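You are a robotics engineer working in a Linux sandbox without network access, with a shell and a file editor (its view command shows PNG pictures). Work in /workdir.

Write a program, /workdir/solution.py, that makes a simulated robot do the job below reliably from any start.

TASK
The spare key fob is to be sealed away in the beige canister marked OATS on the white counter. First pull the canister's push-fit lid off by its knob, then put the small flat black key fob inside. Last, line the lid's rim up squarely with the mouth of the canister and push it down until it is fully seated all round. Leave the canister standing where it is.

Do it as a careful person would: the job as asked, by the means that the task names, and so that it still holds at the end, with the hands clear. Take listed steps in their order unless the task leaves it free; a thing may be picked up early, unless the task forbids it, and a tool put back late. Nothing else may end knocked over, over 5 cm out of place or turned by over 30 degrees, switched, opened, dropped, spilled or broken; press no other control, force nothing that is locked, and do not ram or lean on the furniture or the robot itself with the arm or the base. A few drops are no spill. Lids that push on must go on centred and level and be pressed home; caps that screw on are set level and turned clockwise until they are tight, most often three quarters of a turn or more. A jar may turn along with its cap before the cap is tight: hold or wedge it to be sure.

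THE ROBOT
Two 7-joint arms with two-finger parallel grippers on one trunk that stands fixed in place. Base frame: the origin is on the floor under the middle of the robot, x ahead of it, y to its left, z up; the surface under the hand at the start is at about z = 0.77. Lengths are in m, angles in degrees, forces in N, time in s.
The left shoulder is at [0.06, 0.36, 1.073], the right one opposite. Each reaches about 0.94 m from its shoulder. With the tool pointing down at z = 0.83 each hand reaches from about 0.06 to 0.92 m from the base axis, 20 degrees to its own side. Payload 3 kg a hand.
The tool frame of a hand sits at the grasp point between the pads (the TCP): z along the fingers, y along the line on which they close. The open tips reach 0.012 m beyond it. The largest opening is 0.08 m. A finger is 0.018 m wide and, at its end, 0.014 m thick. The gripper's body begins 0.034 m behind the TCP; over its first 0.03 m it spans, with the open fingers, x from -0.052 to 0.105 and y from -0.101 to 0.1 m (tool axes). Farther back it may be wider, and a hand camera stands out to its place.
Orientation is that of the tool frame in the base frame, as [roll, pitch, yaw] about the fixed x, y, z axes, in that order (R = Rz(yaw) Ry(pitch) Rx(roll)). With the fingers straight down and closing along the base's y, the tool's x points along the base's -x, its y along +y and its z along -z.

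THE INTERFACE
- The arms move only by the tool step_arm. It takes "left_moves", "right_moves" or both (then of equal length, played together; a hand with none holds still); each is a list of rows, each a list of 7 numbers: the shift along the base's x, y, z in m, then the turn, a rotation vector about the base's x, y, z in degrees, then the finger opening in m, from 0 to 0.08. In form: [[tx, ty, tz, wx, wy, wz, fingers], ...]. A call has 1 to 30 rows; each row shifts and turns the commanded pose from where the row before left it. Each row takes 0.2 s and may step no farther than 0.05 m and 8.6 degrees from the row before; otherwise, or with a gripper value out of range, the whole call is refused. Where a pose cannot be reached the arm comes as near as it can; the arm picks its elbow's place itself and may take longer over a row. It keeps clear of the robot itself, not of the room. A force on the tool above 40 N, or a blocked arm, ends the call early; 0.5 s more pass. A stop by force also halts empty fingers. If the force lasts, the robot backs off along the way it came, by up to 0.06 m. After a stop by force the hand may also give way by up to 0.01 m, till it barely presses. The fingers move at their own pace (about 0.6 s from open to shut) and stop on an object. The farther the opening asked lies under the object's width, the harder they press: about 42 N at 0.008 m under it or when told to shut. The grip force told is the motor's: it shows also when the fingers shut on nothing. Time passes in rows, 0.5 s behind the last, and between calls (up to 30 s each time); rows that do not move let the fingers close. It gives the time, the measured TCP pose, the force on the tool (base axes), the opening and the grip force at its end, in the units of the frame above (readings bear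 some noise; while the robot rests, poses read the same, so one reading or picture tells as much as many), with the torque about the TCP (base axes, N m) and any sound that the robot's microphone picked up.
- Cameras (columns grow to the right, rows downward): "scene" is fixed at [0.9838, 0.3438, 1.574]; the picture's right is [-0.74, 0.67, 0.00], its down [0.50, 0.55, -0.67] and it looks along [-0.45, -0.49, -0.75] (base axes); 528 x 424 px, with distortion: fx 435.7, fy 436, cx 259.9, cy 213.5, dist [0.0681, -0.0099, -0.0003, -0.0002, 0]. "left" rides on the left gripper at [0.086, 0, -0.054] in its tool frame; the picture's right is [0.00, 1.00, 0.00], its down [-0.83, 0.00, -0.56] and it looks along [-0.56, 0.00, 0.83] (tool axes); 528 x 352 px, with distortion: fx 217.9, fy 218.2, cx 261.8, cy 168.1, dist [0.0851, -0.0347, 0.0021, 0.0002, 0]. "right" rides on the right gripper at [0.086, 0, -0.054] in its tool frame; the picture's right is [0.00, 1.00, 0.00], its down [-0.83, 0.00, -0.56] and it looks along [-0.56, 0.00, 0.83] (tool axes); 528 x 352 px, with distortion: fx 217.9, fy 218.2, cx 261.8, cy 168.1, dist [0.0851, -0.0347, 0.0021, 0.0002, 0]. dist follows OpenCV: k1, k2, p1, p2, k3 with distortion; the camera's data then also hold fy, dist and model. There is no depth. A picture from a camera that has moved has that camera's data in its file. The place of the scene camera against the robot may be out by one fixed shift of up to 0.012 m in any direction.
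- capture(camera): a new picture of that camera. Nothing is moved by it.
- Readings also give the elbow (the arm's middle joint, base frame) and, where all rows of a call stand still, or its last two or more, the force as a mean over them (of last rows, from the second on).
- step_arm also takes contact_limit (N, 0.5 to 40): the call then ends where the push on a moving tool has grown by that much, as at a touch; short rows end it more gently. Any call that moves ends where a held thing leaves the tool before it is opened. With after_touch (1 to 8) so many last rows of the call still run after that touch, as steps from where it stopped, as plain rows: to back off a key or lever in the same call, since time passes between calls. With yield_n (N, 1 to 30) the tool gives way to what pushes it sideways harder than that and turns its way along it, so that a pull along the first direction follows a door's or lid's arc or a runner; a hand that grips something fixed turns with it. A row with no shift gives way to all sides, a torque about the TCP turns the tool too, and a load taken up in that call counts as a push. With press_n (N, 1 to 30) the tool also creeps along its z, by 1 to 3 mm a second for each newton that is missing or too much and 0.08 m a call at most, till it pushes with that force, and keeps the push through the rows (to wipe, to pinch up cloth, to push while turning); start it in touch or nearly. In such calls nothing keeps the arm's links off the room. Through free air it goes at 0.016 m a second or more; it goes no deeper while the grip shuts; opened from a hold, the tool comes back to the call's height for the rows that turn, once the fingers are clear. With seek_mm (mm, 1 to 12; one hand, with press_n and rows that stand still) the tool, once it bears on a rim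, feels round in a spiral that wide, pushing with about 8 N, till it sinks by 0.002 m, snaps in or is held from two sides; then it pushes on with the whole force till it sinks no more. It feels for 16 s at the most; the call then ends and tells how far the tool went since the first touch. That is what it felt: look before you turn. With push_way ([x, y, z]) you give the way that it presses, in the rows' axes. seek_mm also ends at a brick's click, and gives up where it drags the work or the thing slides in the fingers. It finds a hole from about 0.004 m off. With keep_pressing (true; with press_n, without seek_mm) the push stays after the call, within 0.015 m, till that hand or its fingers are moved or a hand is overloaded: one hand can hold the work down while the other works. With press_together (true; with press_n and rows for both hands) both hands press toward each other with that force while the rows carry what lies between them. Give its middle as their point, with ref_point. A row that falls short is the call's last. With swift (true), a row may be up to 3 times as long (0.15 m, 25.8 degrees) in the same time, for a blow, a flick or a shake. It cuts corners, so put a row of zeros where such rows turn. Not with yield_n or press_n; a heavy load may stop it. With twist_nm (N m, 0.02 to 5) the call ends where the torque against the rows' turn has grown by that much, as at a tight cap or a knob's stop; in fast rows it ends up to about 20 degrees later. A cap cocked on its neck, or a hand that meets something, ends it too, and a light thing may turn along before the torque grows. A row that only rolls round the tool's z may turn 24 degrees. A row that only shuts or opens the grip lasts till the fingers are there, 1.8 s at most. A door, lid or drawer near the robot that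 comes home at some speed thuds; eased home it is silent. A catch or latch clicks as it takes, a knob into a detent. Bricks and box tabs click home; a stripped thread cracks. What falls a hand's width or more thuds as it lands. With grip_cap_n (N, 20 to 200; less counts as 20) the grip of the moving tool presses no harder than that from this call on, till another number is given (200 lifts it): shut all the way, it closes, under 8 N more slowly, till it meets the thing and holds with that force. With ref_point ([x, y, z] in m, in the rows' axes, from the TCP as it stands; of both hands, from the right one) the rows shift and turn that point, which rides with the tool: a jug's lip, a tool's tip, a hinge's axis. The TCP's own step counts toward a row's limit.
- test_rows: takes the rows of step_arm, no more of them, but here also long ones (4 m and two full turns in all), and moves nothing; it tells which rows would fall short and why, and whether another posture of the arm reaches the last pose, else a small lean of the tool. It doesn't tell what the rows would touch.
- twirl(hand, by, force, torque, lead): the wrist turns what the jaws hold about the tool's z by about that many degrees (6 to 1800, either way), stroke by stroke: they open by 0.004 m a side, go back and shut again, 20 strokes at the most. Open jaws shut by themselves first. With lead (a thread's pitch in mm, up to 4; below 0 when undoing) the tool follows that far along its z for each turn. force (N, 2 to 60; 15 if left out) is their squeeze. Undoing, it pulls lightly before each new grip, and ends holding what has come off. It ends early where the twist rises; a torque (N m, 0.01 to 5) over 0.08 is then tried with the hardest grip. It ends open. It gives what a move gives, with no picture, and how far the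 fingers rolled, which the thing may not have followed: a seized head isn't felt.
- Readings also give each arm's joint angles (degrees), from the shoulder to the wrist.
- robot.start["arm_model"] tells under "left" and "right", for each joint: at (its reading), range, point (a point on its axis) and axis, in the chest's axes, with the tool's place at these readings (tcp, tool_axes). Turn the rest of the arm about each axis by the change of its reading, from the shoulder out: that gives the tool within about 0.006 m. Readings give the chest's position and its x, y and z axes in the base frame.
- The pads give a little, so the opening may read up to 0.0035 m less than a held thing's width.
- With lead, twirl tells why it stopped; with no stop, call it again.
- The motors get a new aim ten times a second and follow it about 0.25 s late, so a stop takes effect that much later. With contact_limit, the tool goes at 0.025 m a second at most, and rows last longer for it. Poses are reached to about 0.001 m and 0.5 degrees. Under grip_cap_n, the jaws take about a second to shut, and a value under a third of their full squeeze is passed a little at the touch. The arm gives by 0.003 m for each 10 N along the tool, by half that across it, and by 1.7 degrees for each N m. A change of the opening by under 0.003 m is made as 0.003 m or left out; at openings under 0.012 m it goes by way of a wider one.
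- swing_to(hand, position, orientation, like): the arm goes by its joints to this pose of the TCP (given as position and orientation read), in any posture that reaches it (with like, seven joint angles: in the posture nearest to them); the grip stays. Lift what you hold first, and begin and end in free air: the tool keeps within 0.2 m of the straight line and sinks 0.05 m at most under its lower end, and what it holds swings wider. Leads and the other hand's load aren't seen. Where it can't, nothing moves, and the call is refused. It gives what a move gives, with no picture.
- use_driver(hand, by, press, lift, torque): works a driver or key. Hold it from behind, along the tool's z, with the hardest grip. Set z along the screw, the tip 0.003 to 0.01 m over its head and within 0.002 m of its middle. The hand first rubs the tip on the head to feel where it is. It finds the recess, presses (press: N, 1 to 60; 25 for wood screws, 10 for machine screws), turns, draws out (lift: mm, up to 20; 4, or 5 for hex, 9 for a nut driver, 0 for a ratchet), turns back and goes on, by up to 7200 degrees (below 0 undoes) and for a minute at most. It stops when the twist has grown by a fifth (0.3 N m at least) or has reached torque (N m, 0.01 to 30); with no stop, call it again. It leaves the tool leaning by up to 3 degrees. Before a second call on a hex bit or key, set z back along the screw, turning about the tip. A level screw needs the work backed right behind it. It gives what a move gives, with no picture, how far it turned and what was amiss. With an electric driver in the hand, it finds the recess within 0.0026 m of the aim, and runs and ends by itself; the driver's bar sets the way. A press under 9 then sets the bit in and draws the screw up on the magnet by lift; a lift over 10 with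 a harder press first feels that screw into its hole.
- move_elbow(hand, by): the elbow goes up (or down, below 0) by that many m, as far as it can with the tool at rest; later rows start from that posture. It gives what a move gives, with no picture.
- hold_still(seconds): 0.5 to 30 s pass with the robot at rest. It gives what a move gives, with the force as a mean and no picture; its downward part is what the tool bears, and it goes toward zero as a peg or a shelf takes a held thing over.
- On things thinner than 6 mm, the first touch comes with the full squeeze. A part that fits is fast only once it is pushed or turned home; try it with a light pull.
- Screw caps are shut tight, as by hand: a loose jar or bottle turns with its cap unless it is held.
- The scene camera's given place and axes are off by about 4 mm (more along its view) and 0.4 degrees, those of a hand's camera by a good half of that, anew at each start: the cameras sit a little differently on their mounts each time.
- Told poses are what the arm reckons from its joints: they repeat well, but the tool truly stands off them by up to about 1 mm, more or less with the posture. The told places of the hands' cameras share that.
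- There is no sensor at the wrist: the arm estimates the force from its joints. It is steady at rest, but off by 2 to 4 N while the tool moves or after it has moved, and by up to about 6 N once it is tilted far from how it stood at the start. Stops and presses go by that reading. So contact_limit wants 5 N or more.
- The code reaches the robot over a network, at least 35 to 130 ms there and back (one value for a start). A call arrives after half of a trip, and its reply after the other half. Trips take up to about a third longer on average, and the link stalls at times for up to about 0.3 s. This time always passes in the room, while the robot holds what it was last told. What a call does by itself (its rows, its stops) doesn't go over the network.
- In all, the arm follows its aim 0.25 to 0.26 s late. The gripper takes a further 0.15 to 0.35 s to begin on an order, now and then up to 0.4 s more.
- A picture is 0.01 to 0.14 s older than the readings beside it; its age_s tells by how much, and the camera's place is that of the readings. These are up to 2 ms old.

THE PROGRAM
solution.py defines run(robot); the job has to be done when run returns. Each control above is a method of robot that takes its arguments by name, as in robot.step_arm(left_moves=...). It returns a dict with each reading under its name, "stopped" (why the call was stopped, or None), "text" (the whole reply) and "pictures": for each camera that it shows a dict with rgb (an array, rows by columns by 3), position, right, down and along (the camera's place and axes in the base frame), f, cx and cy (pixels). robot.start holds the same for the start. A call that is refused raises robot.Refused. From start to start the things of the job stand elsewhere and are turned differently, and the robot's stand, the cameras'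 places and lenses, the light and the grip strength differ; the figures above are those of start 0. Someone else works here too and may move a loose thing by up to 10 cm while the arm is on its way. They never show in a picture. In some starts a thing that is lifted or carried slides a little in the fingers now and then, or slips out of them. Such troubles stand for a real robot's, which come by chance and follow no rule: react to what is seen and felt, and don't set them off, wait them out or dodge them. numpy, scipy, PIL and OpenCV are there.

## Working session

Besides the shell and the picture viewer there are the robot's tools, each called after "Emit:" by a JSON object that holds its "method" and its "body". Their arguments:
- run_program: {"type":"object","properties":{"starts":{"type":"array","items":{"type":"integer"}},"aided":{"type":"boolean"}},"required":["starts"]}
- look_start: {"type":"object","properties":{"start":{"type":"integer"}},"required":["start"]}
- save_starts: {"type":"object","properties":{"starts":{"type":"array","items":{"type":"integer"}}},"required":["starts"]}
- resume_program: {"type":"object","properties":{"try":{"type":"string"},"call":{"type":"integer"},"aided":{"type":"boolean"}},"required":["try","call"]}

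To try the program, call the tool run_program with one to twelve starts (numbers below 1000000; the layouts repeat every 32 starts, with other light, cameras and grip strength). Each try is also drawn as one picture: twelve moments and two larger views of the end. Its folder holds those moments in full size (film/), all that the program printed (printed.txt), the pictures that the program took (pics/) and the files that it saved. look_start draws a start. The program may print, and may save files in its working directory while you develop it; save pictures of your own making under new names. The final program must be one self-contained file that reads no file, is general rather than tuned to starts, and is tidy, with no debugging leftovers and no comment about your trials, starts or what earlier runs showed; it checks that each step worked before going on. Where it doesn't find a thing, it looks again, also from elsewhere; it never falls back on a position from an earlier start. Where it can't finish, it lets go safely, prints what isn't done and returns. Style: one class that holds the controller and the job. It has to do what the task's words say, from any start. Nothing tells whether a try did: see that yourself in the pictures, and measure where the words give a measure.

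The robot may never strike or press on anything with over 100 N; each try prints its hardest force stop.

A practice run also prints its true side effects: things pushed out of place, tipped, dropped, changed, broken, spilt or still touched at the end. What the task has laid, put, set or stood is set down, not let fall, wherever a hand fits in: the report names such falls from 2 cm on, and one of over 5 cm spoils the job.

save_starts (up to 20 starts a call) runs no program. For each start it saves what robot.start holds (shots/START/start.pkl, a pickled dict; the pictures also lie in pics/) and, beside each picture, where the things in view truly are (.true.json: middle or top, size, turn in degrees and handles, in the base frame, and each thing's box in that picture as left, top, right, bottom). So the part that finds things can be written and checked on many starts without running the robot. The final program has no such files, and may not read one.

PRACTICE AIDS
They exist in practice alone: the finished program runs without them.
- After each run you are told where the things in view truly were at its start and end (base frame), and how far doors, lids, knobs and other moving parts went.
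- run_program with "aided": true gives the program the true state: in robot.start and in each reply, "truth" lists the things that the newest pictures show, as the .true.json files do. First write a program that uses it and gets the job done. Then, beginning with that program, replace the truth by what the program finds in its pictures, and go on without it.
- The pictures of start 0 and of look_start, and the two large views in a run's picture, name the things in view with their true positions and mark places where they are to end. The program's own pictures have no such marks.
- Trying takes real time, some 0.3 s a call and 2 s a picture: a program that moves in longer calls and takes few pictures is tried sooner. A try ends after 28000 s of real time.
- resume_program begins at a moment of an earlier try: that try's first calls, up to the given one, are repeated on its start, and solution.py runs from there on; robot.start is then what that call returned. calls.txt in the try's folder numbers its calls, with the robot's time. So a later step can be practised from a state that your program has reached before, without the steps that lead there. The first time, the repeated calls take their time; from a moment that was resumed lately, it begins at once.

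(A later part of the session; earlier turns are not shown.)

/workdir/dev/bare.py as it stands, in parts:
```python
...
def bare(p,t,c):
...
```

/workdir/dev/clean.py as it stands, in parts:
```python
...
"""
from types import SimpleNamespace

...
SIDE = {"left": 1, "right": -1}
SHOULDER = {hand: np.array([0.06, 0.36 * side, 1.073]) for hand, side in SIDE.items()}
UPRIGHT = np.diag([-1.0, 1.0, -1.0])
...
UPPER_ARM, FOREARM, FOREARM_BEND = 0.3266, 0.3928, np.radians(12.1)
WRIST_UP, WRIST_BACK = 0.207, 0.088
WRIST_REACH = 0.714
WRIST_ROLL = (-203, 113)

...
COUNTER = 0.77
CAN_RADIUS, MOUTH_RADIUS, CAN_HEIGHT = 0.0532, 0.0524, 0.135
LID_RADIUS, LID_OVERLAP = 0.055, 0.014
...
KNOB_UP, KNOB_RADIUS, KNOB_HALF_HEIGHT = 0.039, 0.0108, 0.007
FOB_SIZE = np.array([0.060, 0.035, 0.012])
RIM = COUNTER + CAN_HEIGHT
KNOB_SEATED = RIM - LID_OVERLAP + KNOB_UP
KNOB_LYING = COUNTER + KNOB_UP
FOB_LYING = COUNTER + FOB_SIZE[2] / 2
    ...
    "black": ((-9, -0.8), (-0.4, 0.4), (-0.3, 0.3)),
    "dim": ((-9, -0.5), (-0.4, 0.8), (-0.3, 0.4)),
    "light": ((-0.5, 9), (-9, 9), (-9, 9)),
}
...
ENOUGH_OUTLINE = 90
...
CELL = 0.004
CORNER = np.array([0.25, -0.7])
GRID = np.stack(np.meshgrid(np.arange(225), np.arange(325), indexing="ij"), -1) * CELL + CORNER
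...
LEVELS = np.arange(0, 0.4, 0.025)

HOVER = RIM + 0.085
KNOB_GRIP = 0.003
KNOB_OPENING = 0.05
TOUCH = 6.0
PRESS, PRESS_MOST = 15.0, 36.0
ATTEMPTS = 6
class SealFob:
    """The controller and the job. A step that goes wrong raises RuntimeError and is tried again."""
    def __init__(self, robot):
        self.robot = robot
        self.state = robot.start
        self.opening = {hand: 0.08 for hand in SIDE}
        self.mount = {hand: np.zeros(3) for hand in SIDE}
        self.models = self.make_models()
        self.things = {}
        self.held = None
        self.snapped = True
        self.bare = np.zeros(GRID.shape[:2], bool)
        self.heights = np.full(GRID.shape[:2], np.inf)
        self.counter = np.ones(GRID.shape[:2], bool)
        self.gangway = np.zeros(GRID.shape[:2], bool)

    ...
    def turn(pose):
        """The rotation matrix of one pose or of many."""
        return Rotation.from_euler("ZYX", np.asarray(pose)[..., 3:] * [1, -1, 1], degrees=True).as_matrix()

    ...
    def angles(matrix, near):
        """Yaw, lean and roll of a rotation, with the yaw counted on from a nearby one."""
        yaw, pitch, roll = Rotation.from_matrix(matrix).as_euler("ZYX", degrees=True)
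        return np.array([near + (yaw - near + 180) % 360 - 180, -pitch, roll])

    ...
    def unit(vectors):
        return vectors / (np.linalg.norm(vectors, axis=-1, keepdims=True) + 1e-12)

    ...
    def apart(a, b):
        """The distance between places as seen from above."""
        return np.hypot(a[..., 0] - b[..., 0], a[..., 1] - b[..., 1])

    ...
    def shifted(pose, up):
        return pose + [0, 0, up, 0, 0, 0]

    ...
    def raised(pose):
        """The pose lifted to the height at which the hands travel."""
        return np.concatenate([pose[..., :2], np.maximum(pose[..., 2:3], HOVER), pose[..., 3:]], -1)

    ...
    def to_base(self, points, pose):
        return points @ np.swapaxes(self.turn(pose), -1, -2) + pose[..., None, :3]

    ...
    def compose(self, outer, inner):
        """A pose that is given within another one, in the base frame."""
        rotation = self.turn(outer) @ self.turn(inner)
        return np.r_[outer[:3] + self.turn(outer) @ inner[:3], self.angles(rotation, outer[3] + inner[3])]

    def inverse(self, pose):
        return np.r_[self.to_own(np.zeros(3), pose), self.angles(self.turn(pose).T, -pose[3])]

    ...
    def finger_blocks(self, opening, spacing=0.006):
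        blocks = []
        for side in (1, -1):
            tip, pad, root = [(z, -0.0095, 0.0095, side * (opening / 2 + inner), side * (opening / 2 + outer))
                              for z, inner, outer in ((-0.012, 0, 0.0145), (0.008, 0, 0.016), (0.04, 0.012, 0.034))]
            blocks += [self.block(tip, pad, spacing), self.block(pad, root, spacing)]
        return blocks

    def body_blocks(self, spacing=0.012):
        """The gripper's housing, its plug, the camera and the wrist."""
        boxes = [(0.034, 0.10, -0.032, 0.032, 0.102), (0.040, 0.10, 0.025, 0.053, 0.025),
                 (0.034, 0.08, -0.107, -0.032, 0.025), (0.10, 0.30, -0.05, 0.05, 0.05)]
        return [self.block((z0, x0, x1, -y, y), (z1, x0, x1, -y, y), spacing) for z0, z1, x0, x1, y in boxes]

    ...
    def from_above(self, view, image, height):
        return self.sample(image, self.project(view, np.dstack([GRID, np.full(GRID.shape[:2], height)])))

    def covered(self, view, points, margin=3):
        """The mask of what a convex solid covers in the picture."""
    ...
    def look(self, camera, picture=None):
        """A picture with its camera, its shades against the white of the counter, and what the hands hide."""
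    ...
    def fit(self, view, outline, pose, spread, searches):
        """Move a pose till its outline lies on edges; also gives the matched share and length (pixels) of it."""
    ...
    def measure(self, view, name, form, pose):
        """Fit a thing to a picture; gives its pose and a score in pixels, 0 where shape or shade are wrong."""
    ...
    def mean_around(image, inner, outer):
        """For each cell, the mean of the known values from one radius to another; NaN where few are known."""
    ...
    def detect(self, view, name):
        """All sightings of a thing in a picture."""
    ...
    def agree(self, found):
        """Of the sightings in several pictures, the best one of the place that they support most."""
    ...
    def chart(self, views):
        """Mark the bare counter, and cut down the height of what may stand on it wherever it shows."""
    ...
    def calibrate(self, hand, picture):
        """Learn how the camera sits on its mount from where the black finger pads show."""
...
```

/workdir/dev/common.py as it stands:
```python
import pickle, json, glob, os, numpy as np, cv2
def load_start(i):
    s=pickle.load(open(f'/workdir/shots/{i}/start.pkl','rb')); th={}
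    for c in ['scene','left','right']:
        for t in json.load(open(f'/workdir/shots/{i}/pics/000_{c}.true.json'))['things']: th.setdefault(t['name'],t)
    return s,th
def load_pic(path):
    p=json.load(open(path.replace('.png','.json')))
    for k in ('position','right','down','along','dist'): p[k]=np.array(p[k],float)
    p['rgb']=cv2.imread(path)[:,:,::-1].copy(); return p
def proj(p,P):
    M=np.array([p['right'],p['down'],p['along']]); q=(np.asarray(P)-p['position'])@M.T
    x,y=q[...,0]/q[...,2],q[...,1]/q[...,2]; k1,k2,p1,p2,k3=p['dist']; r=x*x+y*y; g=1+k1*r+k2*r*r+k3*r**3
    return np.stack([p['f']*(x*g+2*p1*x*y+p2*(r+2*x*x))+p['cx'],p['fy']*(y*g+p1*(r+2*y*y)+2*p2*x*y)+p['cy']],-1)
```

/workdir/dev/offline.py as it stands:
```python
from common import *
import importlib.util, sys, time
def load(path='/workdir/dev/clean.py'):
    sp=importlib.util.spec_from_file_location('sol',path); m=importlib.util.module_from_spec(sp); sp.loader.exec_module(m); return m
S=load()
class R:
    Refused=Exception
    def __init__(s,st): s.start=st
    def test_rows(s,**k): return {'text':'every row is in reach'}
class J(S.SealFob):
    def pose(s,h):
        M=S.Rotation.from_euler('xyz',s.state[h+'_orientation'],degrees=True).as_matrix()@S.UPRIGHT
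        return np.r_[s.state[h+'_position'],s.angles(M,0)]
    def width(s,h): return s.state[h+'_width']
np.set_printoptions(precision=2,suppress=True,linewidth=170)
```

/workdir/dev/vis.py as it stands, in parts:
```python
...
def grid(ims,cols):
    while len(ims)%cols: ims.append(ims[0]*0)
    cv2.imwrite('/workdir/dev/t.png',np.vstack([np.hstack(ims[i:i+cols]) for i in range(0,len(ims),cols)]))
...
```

```bash
cd /workdir/dev; python - <<'E'
s=open('clean.py').read()
s=s.replace('"dim": ((-9, -0.5),','"dim": ((-9, -0.75),').replace('"light": ((-0.5, 9)','"light": ((-0.75, 9)')
s+='''
    def note(self, name, sighting):
        self.things[name] = sighting.pose
        if sighting.form in ("closed", "loose"):
            self.things["canister"] = np.r_[sighting.pose[:2], RIM, 0, 0, 0]

    def pictures(self, first):
        """New pictures from the given camera, then from the others, then from other places."""
        for camera in sorted((*SIDE, "scene"), key=lambda camera: camera != first):
            yield self.look(camera)
        if self.held is None:
            for hand, side in SIDE.items():
                self.make_way(hand)
                for bearing in (-15 * side, -40 * side, 5 * side):
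                    self.travel(hand, self.around(hand, 0.62, bearing, bearing))
                    yield self.look(hand)
                self.rest(hand)

    def locate(self, name, camera, view=None):
        """Look for a thing till it has been seen well enough, and note where it is."""
        found, best = [], None
        for view in itertools.chain([view] if view else [], self.pictures(camera)):
            found.append(self.detect(view, name))
            best = self.agree(found)
            if best and best.support > ENOUGH_OUTLINE:
                break
        if best is None:
            raise RuntimeError(f"the {name} is not to be seen")
        self.note(name, best)
        return best

    def survey(self):
        """Get to know the cameras, the counter and the things on it from the first pictures."""
        pictures = self.robot.start["pictures"]
        for hand in SIDE:
            self.calibrate(hand, pictures[hand])
        views = [self.look(camera, pictures[camera]) for camera in (*SIDE, "scene")]
        self.chart(views)
        for name in ("lid", "fob"):
            best = self.agree([self.detect(view, name) for view in views])
            if best and best.support > ENOUGH_OUTLINE:
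                self.note(name, best)

    # ---------------------------------------------------------------- choosing poses

    def strain(self, hand, poses):
        """For many poses, how far the wrist is from the shoulder and how far its last joint is turned."""
        def dot(a, b):
            return (a * b).sum(-1, keepdims=True)

        ahead, _, up = np.moveaxis(self.turn(poses), -1, 0)
        top = poses[:, :3] + WRIST_UP * up - SHOULDER[hand]
        forearm = self.unit(top)
        for _ in range(10):
            outward = self.unit(forearm - dot(forearm, up) * up)
            wrist = top - WRIST_BACK * outward
            span = np.linalg.norm(wrist, axis=1, keepdims=True)
            line = wrist / span
            cosine = (span ** 2 + FOREARM ** 2 - UPPER_ARM ** 2) / (2 * span * FOREARM)
            bend = np.arccos(np.clip(cosine, -1, 1)) + FOREARM_BEND
            forearm = self.unit(forearm + line * np.cos(bend) - self.unit([0, 0, 1] - line[:, 2:] * line) * np.sin(bend))
        twist = np.degrees(np.arctan2(dot(np.cross(outward, ahead), up), dot(outward, ahead)))[:, 0]
        plain = poses[:, 3] - self.bearing(hand, poses)
        return span[:, 0], SIDE[hand] * (plain + (twist - plain + 180) % 360 - 180)

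    def room(self):
        """For each level and cell, the distance to whatever else may stand there; below 0 inside it."""
        heights = np.where(self.gangway, 0, self.heights)
        distances = []
        for level in LEVELS:
            taken = (heights > level + LEVELS[1]).astype(np.uint8)
            distances.append(cv2.distanceTransform(1 - taken, cv2.DIST_L2, 5) - cv2.distanceTransform(taken, cv2.DIST_L2, 5))
        return np.array(distances) * CELL

    def crowding(self, points):
        """A cost for each cloud of points, growing as it nears the other things on the counter."""
        room = self.room()
        cells = (points[..., [2, 0, 1]] - np.r_[COUNTER, CORNER]) / [LEVELS[1], CELL, CELL]
        cells = np.clip(cells.astype(int), 0, np.array(room.shape) - 1)
        distance = np.where(points[..., 2] < COUNTER + LEVELS[-1], room[tuple(np.moveaxis(cells, -1, 0))], 1)
        return 60 * np.clip(0.04 - distance.min(-1), 0, 0.2)

    def gap(self, points, target):
        """For each cloud of points, its distance from the canister's wall and, unless that is the aim, the lid."""
        radial = abs(self.apart(points, self.things["canister"]) - CAN_RADIUS)
        gap = np.hypot(radial, np.maximum(points[..., 2] - RIM, 0))
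        if target != "lid" and "lid" in self.things:
            lid = self.things["lid"]
            radial = np.maximum(self.apart(points, lid) - LID_RADIUS, 0)
            gap = np.minimum(gap, np.hypot(radial, np.maximum(points[..., 2] - lid[2], 0)))
        return gap.min(-1)

    def rate(self, hand, poses, opening, target, least_gap=0.01):
        """What each pose costs in strain and closeness to things; infinite where it can't be taken."""
        cost = abs(poses[:, 4]) / 15 + abs(poses[:, 3] - self.pose(hand)[3]) / 200
        for level in (poses, self.raised(poses)):
            span, twist = self.strain(hand, level)
            cost += 20 * np.maximum(span - 0.69, 0) + abs(twist) / 400
            cost[(span > WRIST_REACH) | (twist < WRIST_TWIST[0]) | (twist > WRIST_TWIST[1])] = np.inf
        usable = np.isfinite(cost)
        if usable.any():
            body = self.to_base(np.concatenate(self.body_blocks()), poses[usable])
            fingers = self.to_base(np.concatenate(self.finger_blocks(opening, 0.01)), poses[usable])
            gap = np.minimum(self.gap(body, target), self.gap(fingers, target))
            cost[usable] += 100 * np.maximum(2.5 * least_gap - gap, 0) + self.crowding(body[:, ::3])
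            cost[usable] += np.where((gap < least_gap) | (body[..., 2].min(1) < COUNTER + 0.008), np.inf, 0)
        return cost

    def stances(self, hand, place, leans):
        """Hand poses at a place, for the given leans (first index) and all the yaws of the wrist (second index)."""
        yaws = self.bearing(hand, place) + SIDE[hand] * np.arange(-210, 151, 10)
        return np.array([[[*place[:3], yaw, lean, 0] for yaw in yaws] for lean in leans])

    def knob_grasps(self, hand):
        """Ways to take the knob, with a lean that also lets the hand hold the lid level over the canister."""
        leans = np.arange(0, 25, 2)
        grasps = self.stances(hand, self.things["lid"], leans)
        grasps[..., 2] += KNOB_GRIP + 0.004 * np.sin(np.radians(grasps[..., 4]))
        seats = self.stances(hand, np.r_[self.things["canister"][:2], KNOB_SEATED + KNOB_GRIP], leans)
        grasp_cost, seat_cost = (self.rate(hand, poses.reshape(-1, 6), KNOB_OPENING, "lid").reshape(len(leans), -1)
                                 for poses in (grasps, seats))
        return grasps.reshape(-1, 6), ((grasp_cost + seat_cost.min(1, keepdims=True)) / 2).ravel()

    def fob_grasps(self, hand):
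        """Ways to take the fob: best squarely across its middle, but askew or by its ends where reach demands it."""
        fob = self.things["fob"]
        bearing = self.bearing(hand, fob)
        leans = np.radians(np.arange(-48, 19, 3))
        heights = COUNTER + 0.002 + 0.012 * np.cos(leans) + 0.0095 * abs(np.sin(leans))
        grasps, awkward = [], []
        for quarter, skew, nearer in itertools.product(range(-6, 7), (0, -10, 10, -20, 20, -30, 30), (0, 0.012)):
            square = (fob[3] - bearing) % 180 + 90 * quarter
            by_ends = quarter % 2
            if not -215 < SIDE[hand] * (square + skew) < 155 or by_ends and (abs(skew) > 10 or nearer):
                continue
            along = np.radians(bearing + square)
            place = fob[:2] - nearer * np.sign(np.cos(np.radians(square))) * np.array([np.cos(along), np.sin(along)])
            grasps += [[*place, z, bearing + square + skew, np.degrees(lean), 0] for lean, z in zip(leans, heights)]
            awkward += [4 * by_ends + (skew / 15) ** 2 + 50 * nearer] * len(leans)
        grasps = np.array(grasps)
        cost = self.rate(hand, grasps, 0.08, "fob") + awkward
        return grasps, cost + self.fob_releases(hand, FOB_SIZE[1], np.zeros(6))[1].min()

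    def fob_releases(self, hand, width, grip):
        """Ways to hold the fob in the middle of the mouth, each as deep as the hand fits."""
        margin, opening = 0.005, width + RELEASE
        leans = np.arange(-48, 37, 4)
        poses = self.stances(hand, self.things["canister"], leans)
        cloud = np.concatenate(self.finger_blocks(opening, 0.003) + self.body_blocks(0.008))
        for row, lean in zip(poses, leans):
            tipped = np.array([0, 0, 0, 0, lean, 0])
            middle = self.compose(tipped, grip)[:3] / 2 * [1, 1, 0]
            points = self.to_base(cloud, tipped) - middle
            radial = abs(np.hypot(points[:, 0], points[:, 1]) - CAN_RADIUS)
            near = radial < margin
            row[:, :3] -= self.turn(row * [0, 0, 0, 1, 0, 0]) @ middle
            row[:, 2] = RIM + np.max(np.sqrt(margin ** 2 - radial[near] ** 2) - points[near, 2])
        poses = poses.reshape(-1, 6)
        return poses, self.rate(hand, poses, opening, "fob", 0.002) + 60 * (poses[:, 2] - RIM + 0.025)

    def lid_holds(self, hand, places):
        """Ways to hold the lid level with its knob at the places, for several yaws each."""
        yaws = self.things["lid"][3] + np.arange(-90, 91, 15)
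        hand_on_lid = self.inverse(self.held.grip)
        poses = np.array([self.compose(np.r_[place, yaw, 0, 0], hand_on_lid) for place in places for yaw in yaws])
        midway = self.raised(poses + self.pose(hand)) / 2
        midway[:, 2] = HOVER
        on_the_way = self.crowding(self.to_base(np.concatenate(self.body_blocks(0.03)), midway))
        return poses, self.rate(hand, poses, KNOB_OPENING, "lid") + on_the_way

    def lid_rests(self, hand):
        """Ways to set the lid down on bare counter, near the canister but out of the way."""
        cost = 30 * (1 - np.nan_to_num(self.mean_around(self.bare.astype(np.float32), 0, LID_RADIUS + 0.02)))
        cost += 4 * self.apart(GRID, self.things["canister"])
        for name, least, ample in (("canister", 0.13, 0.18), ("fob", 0.12, 0.22)):
            if name in self.things:
                distance = self.apart(GRID, self.things[name])
                cost += np.where(distance < least, np.inf, 30 * np.maximum(ample - distance, 0))
        cost[self.apart(GRID, SHOULDER[hand]) > max(0.78, self.apart(self.pose(hand), SHOULDER[hand]))] = np.inf
        places, cost = GRID[::4, ::4].reshape(-1, 2), cost[::4, ::4].ravel()
        best = np.argsort(cost)[:40]
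        poses, strain = self.lid_holds(hand, np.c_[places[best], np.full(len(best), KNOB_LYING)])
        return poses, strain + np.repeat(np.where(cost[best] < 12, cost[best], np.inf), len(poses) // len(best))

    def choose(self, options, purpose):
        """The cheapest hand and pose that the robot says it can reach; options maps hands to (poses, costs)."""
        for hand in sorted(options, key=lambda hand: options[hand][1].min()):
            poses, cost = options[hand]
            for _ in range(12):
                if not np.isfinite(cost.min()):
                    break
                self.make_way(hand)
                pose = poses[cost.argmin()]
                rows = self.rows(hand, [*self.route(hand, pose), pose], 0.2, 40)
                if "every row is in reach" in self.robot.test_rows(**{f"{hand}_moves": rows})["text"]:
                    return hand, pose
                cost = np.where((abs(poses - pose) < [0.02, 0.02, 0.02, 12, 4, 4]).all(1), np.inf, cost)
        raise RuntimeError(f"there is no clear way to {purpose}")

    # ---------------------------------------------------------------- moving

    def pose(self, hand):
        tool = Rotation.from_euler("xyz", self.state[f"{hand}_orientation"], degrees=True).as_matrix()
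        position = np.array(self.state[f"{hand}_position"])
        near = self.bearing(hand, position) + SIDE[hand] * self.state[f"{hand}_joint angles"][6]
        return np.r_[position, self.angles(tool @ UPRIGHT, near)]

    def width(self, hand):
        return self.state[f"{hand}_width"]

    def push(self, hand):
        return self.state[f"{hand}_wrist_force"][2]

    def read(self, reply):
        """Take in a reply: the readings, the sounds of the lid, and whether a held thing is still there."""
        self.state = reply
        for sound in re.findall(r"\\b(?:pop|snap)", " ".join(re.findall(r"heard:.*", reply["text"]))):
            self.snapped = sound == "snap"
        if self.held:
            self.things[self.held.name] = self.compose(self.pose(self.held.hand), self.held.grip)
            if self.width(self.held.hand) < 0.012:
                name, self.held = self.held.name, None
                raise RuntimeError(f"the {name} slipped from the fingers")

    def rows(self, hand, poses, pace, turn_pace=8.0):
        """Rows that lead from where the hand really is through the poses."""
        rows, here = [], self.pose(hand)
        for pose in poses:
            change = pose - here
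            count = int(max(np.linalg.norm(change[:3]) / pace, abs(change[3:]).sum() / turn_pace)) + 1
            way = np.linspace(here, pose, count + 1)
            frames = Rotation.from_matrix(self.turn(way))
            turns = (frames[1:] * frames[:-1].inv()).as_rotvec(degrees=True)
            rows += np.c_[np.diff(way[:, :3], axis=0), turns, np.full(count, self.opening[hand])].tolist()
            here = pose
        return rows

    def move(self, hand, *poses, pace=0.04, **limits):
        """Go through the poses; tells whether nothing stopped the hand."""
        rows = self.rows(hand, poses, pace)
        for first in range(0, len(rows), 30):
            self.read(self.robot.step_arm(**{f"{hand}_moves": rows[first:first + 30]}, **limits))
            if self.state["stopped"]:
                return False
        return True

    def go(self, hand, *poses, pace=0.04, within=0.002):
        """Go through free air and make sure of ending at the last pose."""
        for _ in range(4):
            if not self.move(hand, *poses, pace=pace):
                raise RuntimeError(f"the {hand} hand was stopped: {self.state['stopped']}")
            poses = poses[-1:]
            miss = poses[0] - self.pose(hand)
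            if np.linalg.norm(miss[:3]) < within and abs(miss[3:]).max() < 1.5:
                return
        if np.linalg.norm(miss[:3]) > 0.004 or abs(miss[3:]).max() > 3:
            raise RuntimeError(f"the {hand} hand fell short")

    def lower(self, hand, pose, pace=0.005):
        """Go down to a pose or till a touch; gives how far above the pose the hand ended."""
        for _ in range(4):
            before = self.pose(hand)[2]
            if self.move(hand, pose, pace=pace, contact_limit=TOUCH) or before - self.pose(hand)[2] < 0.002:
                break
        return self.pose(hand)[2] - pose[2]

    def set_fingers(self, hand, opening):
        self.opening[hand] = float(min(opening, 0.08))
        self.read(self.robot.step_arm(**{f"{hand}_moves": [[0, 0, 0, 0, 0, 0, self.opening[hand]]]}))

    def around(self, hand, radius, bearing, yaw):
        """An upright pose high above everything, at a distance and bearing from the shoulder."""
        way = np.array([np.cos(np.radians(bearing)), np.sin(np.radians(bearing))])
        return np.r_[SHOULDER[hand][:2] + radius * way, HIGH, yaw, 0, 0]

    def route(self, hand, goal):
        """The way to above a pose: straight up and across, with an empty hand's big turns made near the robot."""
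        here = self.pose(hand)
        way = [self.raised(here)]
        if self.held is None and abs(goal[3] - here[3]) > 60:
            for pose in (here, goal):
                bearing = self.bearing(hand, pose)
                twist = np.clip(SIDE[hand] * (pose[3] - bearing), WRIST_TWIST[0] + 10, WRIST_TWIST[1] - 10)
                way.append(self.around(hand, 0.46, bearing, bearing + SIDE[hand] * twist))
        return [*way, self.raised(goal)]

    def travel(self, hand, goal):
        self.go(hand, *self.route(hand, goal), pace=0.025 if self.held else 0.045)

    def rest(self, hand):
        """Take an empty hand out of the way, with its camera towards the work."""
        pose = self.around(hand, 0.42, 0, -25 * SIDE[hand])
        if np.linalg.norm(self.pose(hand)[:3] - pose[:3]) > 0.01:
            self.travel(hand, pose)

    def make_way(self, hand):
        self.rest("left" if hand == "right" else "right")

    def let_go(self, hand):
        """Open the fingers just enough and take the hand straight up."""
        self.held = None
        self.set_fingers(hand, self.width(hand) + RELEASE)
        self.go(hand, self.raised(self.pose(hand)), pace=0.02, within=0.004)

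    # ---------------------------------------------------------------- the job

    def take(self, name, grasps, opening, widths):
        """Take hold of a thing, looking at it anew all the way down; gives the hand."""
        def shift_since(before):
            shift = (self.things[name] - before) * [1, 1, 1, 1, 0, 0]
            shift[3] = (shift[3] + 90) % 180 - 90
            return shift

        for _ in range(ATTEMPTS):
            hand, grasp = self.choose({hand: grasps(hand) for hand in SIDE}, f"take the {name}")
            self.opening[hand] = opening
            self.travel(hand, grasp)
            for up, leeway in ((HOVER - grasp[2], 0.005), (0.03, 0.008), (0, 0.006)):
                if self.pose(hand)[2] > grasp[2] + up + 0.01 and self.lower(hand, self.shifted(grasp, up)) > 0.004:
                    raise RuntimeError(f"the hand met something on its way to the {name}")
                before = self.things[name]
                self.locate(name, hand)
                shift = shift_since(before)
                if np.linalg.norm(shift[:3]) > leeway or abs(shift[3]) > 8:
                    break
                grasp = grasp + shift
            else:
                break
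        else:
            raise RuntimeError(f"the {name} is never where it was seen before")

        self.go(hand, grasp, pace=0.004, within=0.001)
        self.set_fingers(hand, 0)
        if not widths[0] < self.width(hand) < widths[1]:
            self.let_go(hand)
            raise RuntimeError(f"the fingers missed the {name}")
        grip = self.compose(self.inverse(self.pose(hand)), self.things[name])
        if name == "lid":
            grip = self.compose(grip, np.array([0, 0, 0, -grip[3], 0, 0]))
        self.held = SimpleNamespace(name=name, hand=hand, grip=grip, origin=grasp)
        self.go(hand, self.shifted(grasp, 0.015), pace=0.003, within=0.004)
        self.go(hand, self.raised(grasp), pace=0.02)
        return hand

    def take_lid(self):
        """Lift the lid by its knob and see how it hangs; gives the hand and its picture."""
        hand = self.take("lid", self.knob_grasps, KNOB_OPENING, (0.014, 0.026))
        return hand, self.see_held_lid(hand)

    def see_held_lid(self, hand):
        """Measure the lid's pose in the fingers; gives the picture."""
        view = self.look(hand)
        fits = [self.measure(view, "lid", "loose", self.things["lid"] + [0, 0, 0, 0, lean, 0])
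                for lean in (0, -8, 8, -16, 16)]
        pose, score = max(fits, key=lambda fit: fit[1])
        if not score:
            raise RuntimeError("the lid doesn't show in the fingers")
        self.things["lid"] = pose
        self.held.grip = self.compose(self.inverse(self.pose(hand)), pose)
        return view

    def set_down(self, hand, pose):
        """Carry what the hand holds to a pose, lower it till it bears on something and let go."""
        self.travel(hand, pose)
        if self.lower(hand, self.shifted(pose, 0.008)) < 0.002:
            self.lower(hand, self.shifted(pose, -0.004), pace=0.002)
        self.let_go(hand)

    def open_canister(self):
        """Pull the lid off by its knob and lay it on the counter."""
        if "lid" not in self.things:
            self.locate("lid", "right")
        if "canister" not in self.things:
            self.locate("canister", "right")
        lid = self.things["lid"]
        if lid[2] > RIM or self.apart(lid, self.things.get("fob", SHOULDER["left"])) < 0.09:
            self.forget_spot(self.things["canister"])
            hand, view = self.take_lid()
            self.locate("canister", hand, view)
            self.set_down(*self.choose({hand: self.lid_rests(hand)}, "set the lid down"))
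            if self.locate("lid", hand).form != "lying":
                raise RuntimeError("the lid is not lying on the counter")

    def forget_spot(self, place):
        """Keep the canister, whose shape is known, out of the chart of other things."""
        self.heights[self.apart(GRID, place) < CAN_RADIUS + 0.04] = 0

    def fob_shows_inside(self, view):
        """Whether the canister's floor, as far as the picture shows it, has a dark thing on it."""
        can = self.things["canister"]
        mouth = self.covered(view, self.to_base(self.models["open"][0][0], can), -2) & ~view.hidden
        floor = self.from_above(view, np.where(mouth, view.tone[..., 0], np.nan), FOB_LYING + 0.006)
        floor = floor[(self.apart(GRID, can) < 0.04) & np.isfinite(floor)]
        return len(floor) > 60 and (floor < np.percentile(floor, 90) - 0.9).sum() * CELL ** 2 > 0.0004

    def fob_is_inside(self):
        """Look into the canister from right above."""
        def sights(hand):
            poses = self.stances(hand, np.r_[self.things["canister"][:2], RIM + 0.01], range(-36, 1, 4)).reshape(-1, 6)
            poses[:, :3] -= self.turn(poses) @ [-0.04, 0, -0.09]
            return poses, self.rate(hand, poses, 0.08, "fob")

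        hand, pose = self.choose({hand: sights(hand) for hand in SIDE}, "look into the canister")
        self.travel(hand, pose)
        view = self.look(hand)
        self.locate("canister", hand, view)
        return self.fob_shows_inside(view)

    def put_fob_in(self):
        """Take the fob, hold it as deep in the canister as the hand fits, and let go."""
        if "fob" not in self.things:
            if self.fob_was_lifted and self.fob_is_inside():
                return
            self.locate("fob", "left")
        self.locate("canister", "right")
        hand = self.take("fob", self.fob_grasps, 0.08, (0.028, 0.072))
        self.fob_was_lifted = True

        for _ in range(ATTEMPTS):
            _, release = self.choose({hand: self.fob_releases(hand, self.width(hand), self.held.grip)},
                                     "reach into the canister")
            self.travel(hand, release)
            for height, leeway in ((HOVER, 0.004), (RIM + 0.035, 0.004), (release[2], 0.008)):
                release[2], depth = height, release[2]
                if self.pose(hand)[2] > height + 0.01 and self.lower(hand, release) > 0.004:
                    raise RuntimeError("the hand met something on its way into the canister")
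                before = self.things["canister"]
                self.locate("canister", hand)
                if self.apart(before, self.things["canister"]) > leeway:
                    break
                release[:3] = *(release[:2] + self.things["canister"][:2] - before[:2]), depth
            else:
                break
        else:
            raise RuntimeError("the canister is never where it was seen before")

        self.let_go(hand)
        del self.things["fob"]
        view = self.look(hand)
        self.locate("canister", hand, view)
        if not self.fob_shows_inside(view) and not self.fob_is_inside():
            raise RuntimeError("the fob doesn't show in the canister")

    def line_up(self, hand):
        """Bring the lid level and centred above the mouth, seeing both in one picture; gives the seated hand pose."""
        for _ in range(8):
            seat = np.r_[self.things["canister"][:2], KNOB_SEATED]
            if self.apart(self.things["lid"], seat) > 0.01:
                self.travel(*self.choose({hand: self.lid_holds(hand, [seat])}, "bring the lid to the canister"))
            view = self.see_held_lid(hand)
            seen_by = self.locate("canister", hand, view).camera
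            lid, can = self.things["lid"], self.things["canister"]
            pose = self.compose(np.r_[can[:2], KNOB_SEATED, lid[3], 0, 0], self.inverse(self.held.grip))
            if seen_by == hand and self.apart(lid, can) < 0.0015 and abs(lid[4:]).max() < 1:
                return pose
            if self.apart(lid, can) <= 0.01:
                self.go(hand, self.raised(pose), pace=0.01, within=0.001)
        raise RuntimeError("the lid won't line up with the mouth")

    def press(self, hand, free):
        """Push straight down in small steps, firmly and till the lid snaps home."""
        for _ in range(14):
            force = self.push(hand) - free
            if force > (PRESS if self.snapped else PRESS_MOST):
                break
            self.read(self.robot.step_arm(**{f"{hand}_moves": [[0, 0, -0.0015, 0, 0, 0, self.opening[hand]]]}))
            if self.state["stopped"]:
                break

    def seat_lid(self):
        """Take the lid, line it up with the mouth and push it down over the rim."""
        hand, _ = self.take_lid()
        for _ in range(3):
            seated = self.line_up(hand)
            above = self.shifted(seated, LID_OVERLAP + 0.005)
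            if self.lower(hand, above) < 0.003:
                self.go(hand, above, pace=0.004, within=0.0004)
                free = self.push(hand)
                if self.lower(hand, seated, pace=0.002) < 0.005:
                    self.press(hand, free)
                    self.let_go(hand)
                    return hand
            self.go(hand, self.raised(self.pose(hand)), pace=0.005)
        raise RuntimeError("the lid keeps landing on the rim")

    def close_canister(self):
        """Seat the lid, then press it home once more with shut fingers, which can't pull it loose again."""
        if "canister" not in self.things and self.locate("lid", "right").form == "lying":
            self.locate("canister", "right")
        if "lid" not in self.things:
            self.locate("lid", "right")
        hand = self.seat_lid()
        if self.locate("lid", hand).form != "closed":
            raise RuntimeError("the lid sits askew")

        top = np.r_[self.things["lid"][:3], self.pose(hand)[3:]]
        top[:3] += [0, 0, KNOB_HALF_HEIGHT] + 0.012 * self.turn(top)[:, 2]
        self.set_fingers(hand, 0)
        self.lower(hand, self.shifted(top, 0.008))
        free = self.push(hand)
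        if abs(self.lower(hand, self.shifted(top, -0.001), pace=0.002)) < 0.005:
            self.press(hand, free)
        self.go(hand, self.raised(top), pace=0.01, within=0.004)
        self.set_fingers(hand, 0.08)
        if self.locate("lid", hand).form != "closed" or not self.snapped:
            raise RuntimeError("the lid has not snapped home")

    def back_off(self):
        """After trouble: put back what is held, clear the hands away and forget where things were."""
        def put_back():
            self.read(self.robot.hold_still(seconds=1.0))
            if self.held:
                self.set_down(self.held.hand, self.held.origin)

        def release():
            if self.held:
                self.lower(self.held.hand, self.held.origin)
                self.let_go(self.held.hand)

        for action in (put_back, release, lambda: self.rest("left"), lambda: self.rest("right")):
            try:
                action()
            except (RuntimeError, self.robot.Refused) as trouble:
                print(f"While backing off: {trouble}.")
        self.things.clear()

    def run(self):
        steps = [(self.open_canister, "the lid is not off"),
                 (self.put_fob_in, "the fob is not in the canister"),
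                 (self.close_canister, "the lid is not pressed home")]
        self.survey()
        for number, (step, _) in enumerate(steps):
            for _ in range(ATTEMPTS):
                try:
                    step()
                    break
                except (RuntimeError, self.robot.Refused) as trouble:
                    print(f"Trouble: {trouble}.")
                    self.back_off()
            else:
                print("Not done: " + "; ".join(undone for _, undone in steps[number:]) + ".")
                return
        self.back_off()
        print("Done: the fob is in the canister and the lid is pressed home.")


def run(robot):
    SealFob(robot).run()
'''
s=s.replace('from types import','import itertools\nimport re\nfrom types import').replace("WRIST_ROLL","WRIST_TWIST")
s=s.replace("HOVER = RIM + 0.085\n","HOVER = RIM + 0.085\nHIGH = 1.2\nRELEASE = 0.006\n")
s=s.replace("        self.snapped = True\n","        self.snapped = True\n        self.fob_was_lifted = False\n")
open('clean.py','w').write(s)
E
cat > debug_tail.py <<'E'


# ======================================================================= development logging
import time as _time, traceback as _tb
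_LOG = []
def _log(*a):
    with open("log.txt", "a") as f: f.write(" ".join(str(x) for x in a) + "\n")
def _p(p): return "[%.4f %.4f %.4f|%.1f %.1f %.1f]" % tuple(p)
class _Robot:
    def __init__(s, r): s._r = r; s.n = 0; s.job = None; s.truth = {}; s.start = r.start; s.Refused = r.Refused; s.upd(r.start)
    def upd(s, rep):
        t = rep.get("truth")
        for x in t if isinstance(t, list) else []: s.truth[x["name"]] = x
    def __getattr__(s, name):
        f = getattr(s._r, name)
        def call(**k):
            s.n += 1; rep = f(**k); s.upd(rep)
            if name == "test_rows":
                if "every" not in rep["text"]: _log(s.n, "  test", rep["text"][:220])
            elif name == "capture": _log(s.n, "  capture", k["camera"])
            else:
                h = "left" if "left_moves" in k else "right"; old = s.job.state; s.job.state = rep
                tr = " ".join("%s(%.3f %.3f %.3f t%s)" % (n[0], *s.truth[n]["centre"], s.truth[n]["tilt"]) for n in ("canister", "lid", "key fob") if n in s.truth)
                _log(s.n, "  %.0fs" % rep["time_s"], h[0], len(k.get(h + "_moves", [])), "c" if "contact_limit" in k else "", _p(s.job.pose(h)), "F", rep[h + "_wrist_force"], "w", rep[h + "_width"], "q7", rep[h + "_joint angles"][6],
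                     "STOP " + rep["stopped"][:110] if rep["stopped"] else "", [l for l in rep["text"].splitlines() if l.startswith("heard")] or "", tr)
                s.job.state = old
            return rep
        return call
class _Job(SealFob):
    def note(s, name, g):
        t = s.robot.truth.get({"fob": "key fob"}.get(name, name)); e = ""
        if t: e = "err mm %s" % np.round((g.pose[:3] - t["centre"] - np.array([0, 0, {"lid": .017, "canister": .068, "fob": 0}[name]])) * 1000, 1)
        _log("    see", name, g.form, g.camera, _p(g.pose), "%.0f/%.0f" % (g.score, g.support), e); super().note(name, g)
    def choose(s, options, purpose):
        costs = {h: round(float(o[1].min()), 2) for h, o in options.items()}
        _log("  CHOOSE", purpose, costs)
        h, p = super().choose(options, purpose); _log("    ->", h, _p(p), np.round(np.ravel(s.strain(h, p[None])), 3)); return h, p
    def see_held_lid(s, hand):
        v = super().see_held_lid(hand); _log("    held lid", _p(s.things["lid"]), "grip", _p(s.held.grip)); return v
    def fob_shows_inside(s, view):
        r = super().fob_shows_inside(view); _log("    inside", r); return r
    def back_off(s):
        if _tb.format_exc().startswith("Trace"): _log("TROUBLE", _tb.format_exc().strip().splitlines()[-1], [f.name for f in _tb.extract_tb(__import__("sys").exc_info()[2])])
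        super().back_off()
def run(robot):
    r = _Robot(robot); j = _Job(r); r.job = j; t = _time.process_time()
    j.run(); _log("mount", {h: np.round(m * 1000, 1).tolist() for h, m in j.mount.items()}); print("calls", r.n, "sim", j.state["time_s"], "cpu %.0f" % (_time.process_time() - t))
E
cat > mk.sh <<'E'
#!/bin/sh
cd /workdir/dev
if [ "$1" = clean ]; then cp clean.py ../solution.py; else cat clean.py debug_tail.py > ../solution.py; fi
python -m py_compile ../solution.py && wc -l clean.py
E
chmod +x mk.sh; ./mk.sh
cat > t_plan.py <<'E'
from offline import *
for i in map(int,sys.argv[1:]) if len(sys.argv)>1 else range(32):
    s,th=load_start(i); j=S.SealFob(R(s)); t0=time.process_time(); j.survey(); j.forget_spot(j.things['canister']); out=f'{i:2d}'
    def best(o):
        h=min(o,key=lambda h:o[h][1].min()); p=o[h][0][o[h][1].argmin()]; return h,p,o[h][1].min()
    def fm(h,p,c): return ' %s y%4.0f l%3.0f c%4.1f'%(h[0],p[3]-j.bearing(h,p),p[4],c)
    def at(h,p):
        j.state=dict(j.state); j.pose=lambda hh,h=h,p=p: p if hh==h else j.around(hh,.42,0,-25*S.SIDE[hh])
    h,p,c=best({h:j.knob_grasps(h) for h in S.SIDE}); out+=' knob'+fm(h,p,c); at(h,j.raised(p))
    j.things['lid'][3]=p[3]; j.held=S.SimpleNamespace(grip=j.compose(j.inverse(p),j.things['lid']))
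    h,p,c=best({h:j.lid_rests(h)}); out+=' | rest (%.2f %.2f)'%tuple(p[:2]-j.things['canister'][:2])+fm(h,p,c); j.things['lid']=np.r_[p[:2],S.KNOB_LYING,0,0,0]; j.held=None; at(h,j.raised(p))
    j.things['fob']=np.r_[th['key fob']['centre'],th['key fob']['yaw'],0,0]
    h,p,c=best({h:j.fob_grasps(h) for h in S.SIDE}); sk=(p[3]-j.things['fob'][3]+45)%180-45; out+=' | fob'+fm(h,p,c)+' sk%3.0f off%2.0f'%(sk,j.apart(p,j.things['fob'])*1000); at(h,j.raised(p))
    h,p,c=best({h:j.fob_releases(h,.06 if sk>45 else .035,j.compose(j.inverse(p),j.things['fob']))}); out+=' | rel'+fm(h,p,c)+' z%3.0f'%((p[2]-S.RIM)*1000)
    print(out,'%.0fs'%(time.process_time()-t0))
E
python t_plan.py
```

```text
984 clean.py
 0 knob r y  10 l  0 c 1.9 | rest (0.13 -0.04) r y -74 l -0 c inf | fob l y -50 l 12 c 6.6 sk  0 off 0 | rel l y -20 l  4 c 2.1 z-25 2s
 1 knob r y -20 l  0 c 2.8 | rest (0.20 0.06) r y -63 l -0 c 5.4 | fob l y   1 l  0 c 5.8 sk  0 off 0 | rel l y -70 l  0 c 2.1 z-26 2s
 2 knob r y  20 l  0 c 1.0 | rest (-0.10 -0.13) r y  -3 l  0 c 1.4 | fob l y -47 l  6 c 7.5 sk-20 off12 | rel l y -20 l  0 c 1.2 z-20 2s
 3 knob r y -10 l  0 c 0.6 | rest (0.17 0.06) r y -54 l -0 c 4.6 | fob l y  49 l  9 c 6.5 sk-10 off 0 | rel l y -20 l  0 c 0.5 z-26 2s
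 4 knob r y -90 l  0 c 1.3 | rest (-0.16 -0.04) r y -46 l -0 c 5.5 | fob l y  13 l -3 c 3.2 sk  0 off 0 | rel l y -10 l  8 c 1.4 z-22 2s
 5 knob l y   0 l  0 c 1.9 | rest (0.12 0.07) l y -85 l -0 c 7.1 | fob l y -82 l  9 c 4.8 sk  0 off 0 | rel l y-110 l  0 c 1.1 z-26 2s
 6 knob r y -20 l  0 c 1.3 | rest (0.14 0.07) r y -37 l  0 c 3.6 | fob l y -73 l  0 c 5.2 sk  0 off 0 | rel l y -60 l 12 c 2.0 z-19 2s
 7 knob r y -10 l  0 c 0.6 | rest (0.04 0.15) r y  -5 l  0 c 4.8 | fob l y-165 l -6 c 6.9 sk 10 off12 | rel l y-140 l  0 c 1.0 z-22 2s
 8 knob r y  80 l  0 c 1.4 | rest (0.03 -0.17) r y  94 l -0 c 4.5 | fob l y -56 l 18 c 7.4 sk  0 off 0 | rel l y-180 l  0 c 1.9 z-25 2s
 9 knob r y 100 l  0 c 2.9 | rest (0.14 -0.03) r y  16 l -0 c inf | fob l y -89 l -3 c10.1 sk 90 off 0 | rel l y -50 l  0 c 4.7 z 14 2s
10 knob r y -30 l  0 c 0.7 | rest (-0.18 -0.05) r y -33 l -0 c 1.0 | fob l y -68 l  0 c 8.1 sk 90 off 0 | rel l y  -0 l  8 c 3.1 z 14 2s
11 knob r y  30 l  0 c 1.4 | rest (-0.18 -0.03) r y  28 l -0 c 3.2 | fob r y-114 l -3 c 9.5 sk  0 off 0 | rel r y  30 l  8 c 2.0 z-22 2s
12 knob r y -10 l  0 c 0.5 | rest (-0.16 -0.00) r y -59 l -0 c 2.3 | fob r y   9 l  6 c 4.4 sk-10 off 0 | rel r y  10 l  0 c 0.1 z-26 2s
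13 knob r y -10 l  0 c 0.6 | rest (-0.15 -0.05) r y -40 l -0 c 4.3 | fob r y -57 l  9 c 5.0 sk-10 off 0 | rel r y -50 l  0 c 0.2 z-26 2s
14 knob r y -40 l  4 c 1.1 | rest (-0.15 -0.06) r y  -9 l  4 c 1.9 | fob l y -19 l 18 c 8.9 sk 10 off 0 | rel l y   0 l 28 c 3.6 z -6 2s
15 knob r y  20 l  0 c 1.6 | rest (0.12 -0.12) r y -12 l -0 c 2.4 | fob l y -37 l 12 c 6.0 sk  0 off 0 | rel l y -10 l  0 c 1.7 z-26 2s
16 knob r y   0 l  0 c 0.6 | rest (-0.14 -0.09) r y   4 l -0 c 1.6 | fob l y 130 l-33 c10.5 sk 20 off 0 | rel l y  -0 l 16 c 2.4 z-17 2s
17 knob r y 110 l  8 c 2.3 | rest (0.02 -0.20) r y 203 l  8 c 4.6 | fob l y  50 l  0 c 5.8 sk  0 off 0 | rel l y -10 l  0 c 2.1 z-26 2s
18 knob r y   0 l  0 c 0.6 | rest (-0.12 -0.07) r y  32 l -0 c12.8 | fob l y-123 l-42 c 8.8 sk-10 off12 | rel l y  -0 l  4 c 0.9 z-23 2s
19 knob r y   0 l  2 c 0.7 | rest (-0.16 -0.09) r y   3 l  2 c 0.9 | fob l y 144 l-45 c14.5 sk 90 off 0 | rel l y  -0 l 28 c 5.0 z 15 1s
20 knob r y -80 l  0 c 1.4 | rest (-0.18 -0.03) r y  -8 l  0 c 1.4 | fob l y-171 l-33 c13.7 sk 90 off 0 | rel l y  -0 l 24 c 4.9 z 16 2s
21 knob r y -50 l  0 c 0.9 | rest (-0.15 -0.05) r y   9 l -0 c 3.0 | fob l y-145 l-39 c 7.9 sk  0 off12 | rel l y  -0 l 12 c 2.3 z-19 2s
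22 knob r y -20 l  0 c 0.6 | rest (0.03 -0.18) r y -94 l -0 c 4.4 | fob l y-105 l  0 c 6.6 sk 10 off 0 | rel l y   0 l  4 c 0.8 z-24 2s
23 knob r y   0 l  2 c 0.9 | rest (-0.16 -0.02) r y  -3 l  2 c 1.9 | fob r y  24 l 15 c 6.2 sk-10 off 0 | rel r y -10 l  4 c 0.6 z-25 2s
24 knob r y -20 l  4 c 0.9 | rest (-0.15 -0.05) r y -19 l  4 c 3.3 | fob r y 190 l-27 c 7.4 sk-10 off 0 | rel r y -20 l  0 c 1.4 z-25 2s
25 knob l y -90 l  2 c 2.0 | rest (0.02 0.14) l y-191 l  2 c inf | fob l y -72 l  6 c 7.0 sk-10 off 0 | rel l y -90 l  0 c 1.2 z-26 2s
26 knob r y   0 l 18 c 4.1 | rest (-0.20 -0.06) r y -48 l 18 c 2.7 | fob l y   4 l 18 c10.1 sk  0 off12 | rel l y   0 l 16 c 4.9 z-16 2s
27 knob r y -60 l  0 c 1.0 | rest (-0.17 -0.02) r y -48 l -0 c 1.8 | fob l y-147 l-33 c 9.9 sk-10 off12 | rel l y  -0 l 20 c 3.3 z-12 2s
28 knob l y -80 l  4 c 2.1 | rest (0.13 0.11) l y -93 l  4 c 3.4 | fob l y  -1 l  0 c 5.5 sk  0 off 0 | rel l y -80 l  0 c 1.7 z-26 2s
29 knob l y -90 l  0 c 2.6 | rest (0.14 0.29) l y-204 l -0 c inf | fob l y-165 l-12 c 9.9 sk 20 off 0 | rel l y -90 l  0 c 1.7 z-26 2s
30 knob r y   0 l  0 c 0.6 | rest (0.09 0.13) r y  -8 l -0 c 2.5 | fob l y   5 l  9 c 4.8 sk  0 off 0 | rel l y   0 l  8 c 1.4 z-22 2s
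31 knob r y -10 l  0 c 0.5 | rest (0.13 0.14) r y  -3 l -0 c 5.5 | fob r y  73 l-18 c 4.8 sk  0 off 0 | rel r y  -0 l  0 c 0.4 z-25 2s
```

```bash
cd /workdir/dev; grep -c "" clean.py; grep -n "    def " clean.py | awk '{print $3}' | cut -d'(' -f1 | sort | uniq -d; cat > t_map.py <<'E'
from vis import *
ims=[]
for i in map(int,sys.argv[1:]):
    s,th=load_start(i); j=S.SealFob(R(s)); j.survey(); j.forget_spot(j.things['canister'])
    h=np.where(j.gangway,0,np.minimum(j.heights,.4)); im=cv2.applyColorMap((h/.4*255).astype(np.uint8),cv2.COLORMAP_VIRIDIS); im[j.bare]=(255,255,255); im[j.gangway]=(90,90,90)
    for n,r in (('canister',.053),('fob',.025)): cv2.circle(im,tuple(((j.things[n][:2]-S.CORNER)/S.CELL).astype(int)[::-1].tolist()),int(r/S.CELL),(0,0,255),1)
    v=j.look('right',s['pictures']['right']); top=np.nan_to_num(j.from_above(v,s['pictures']['right']['rgb'],.77)).astype(np.uint8)[:,:,::-1]
    ims+=[cv2.putText(im.copy(),str(i),(3,14),0,.5,(0,0,255),1),top]
grid(ims,4)
E
python t_map.py 0 9 25 29 10 18 1 17
```

```text
984
```

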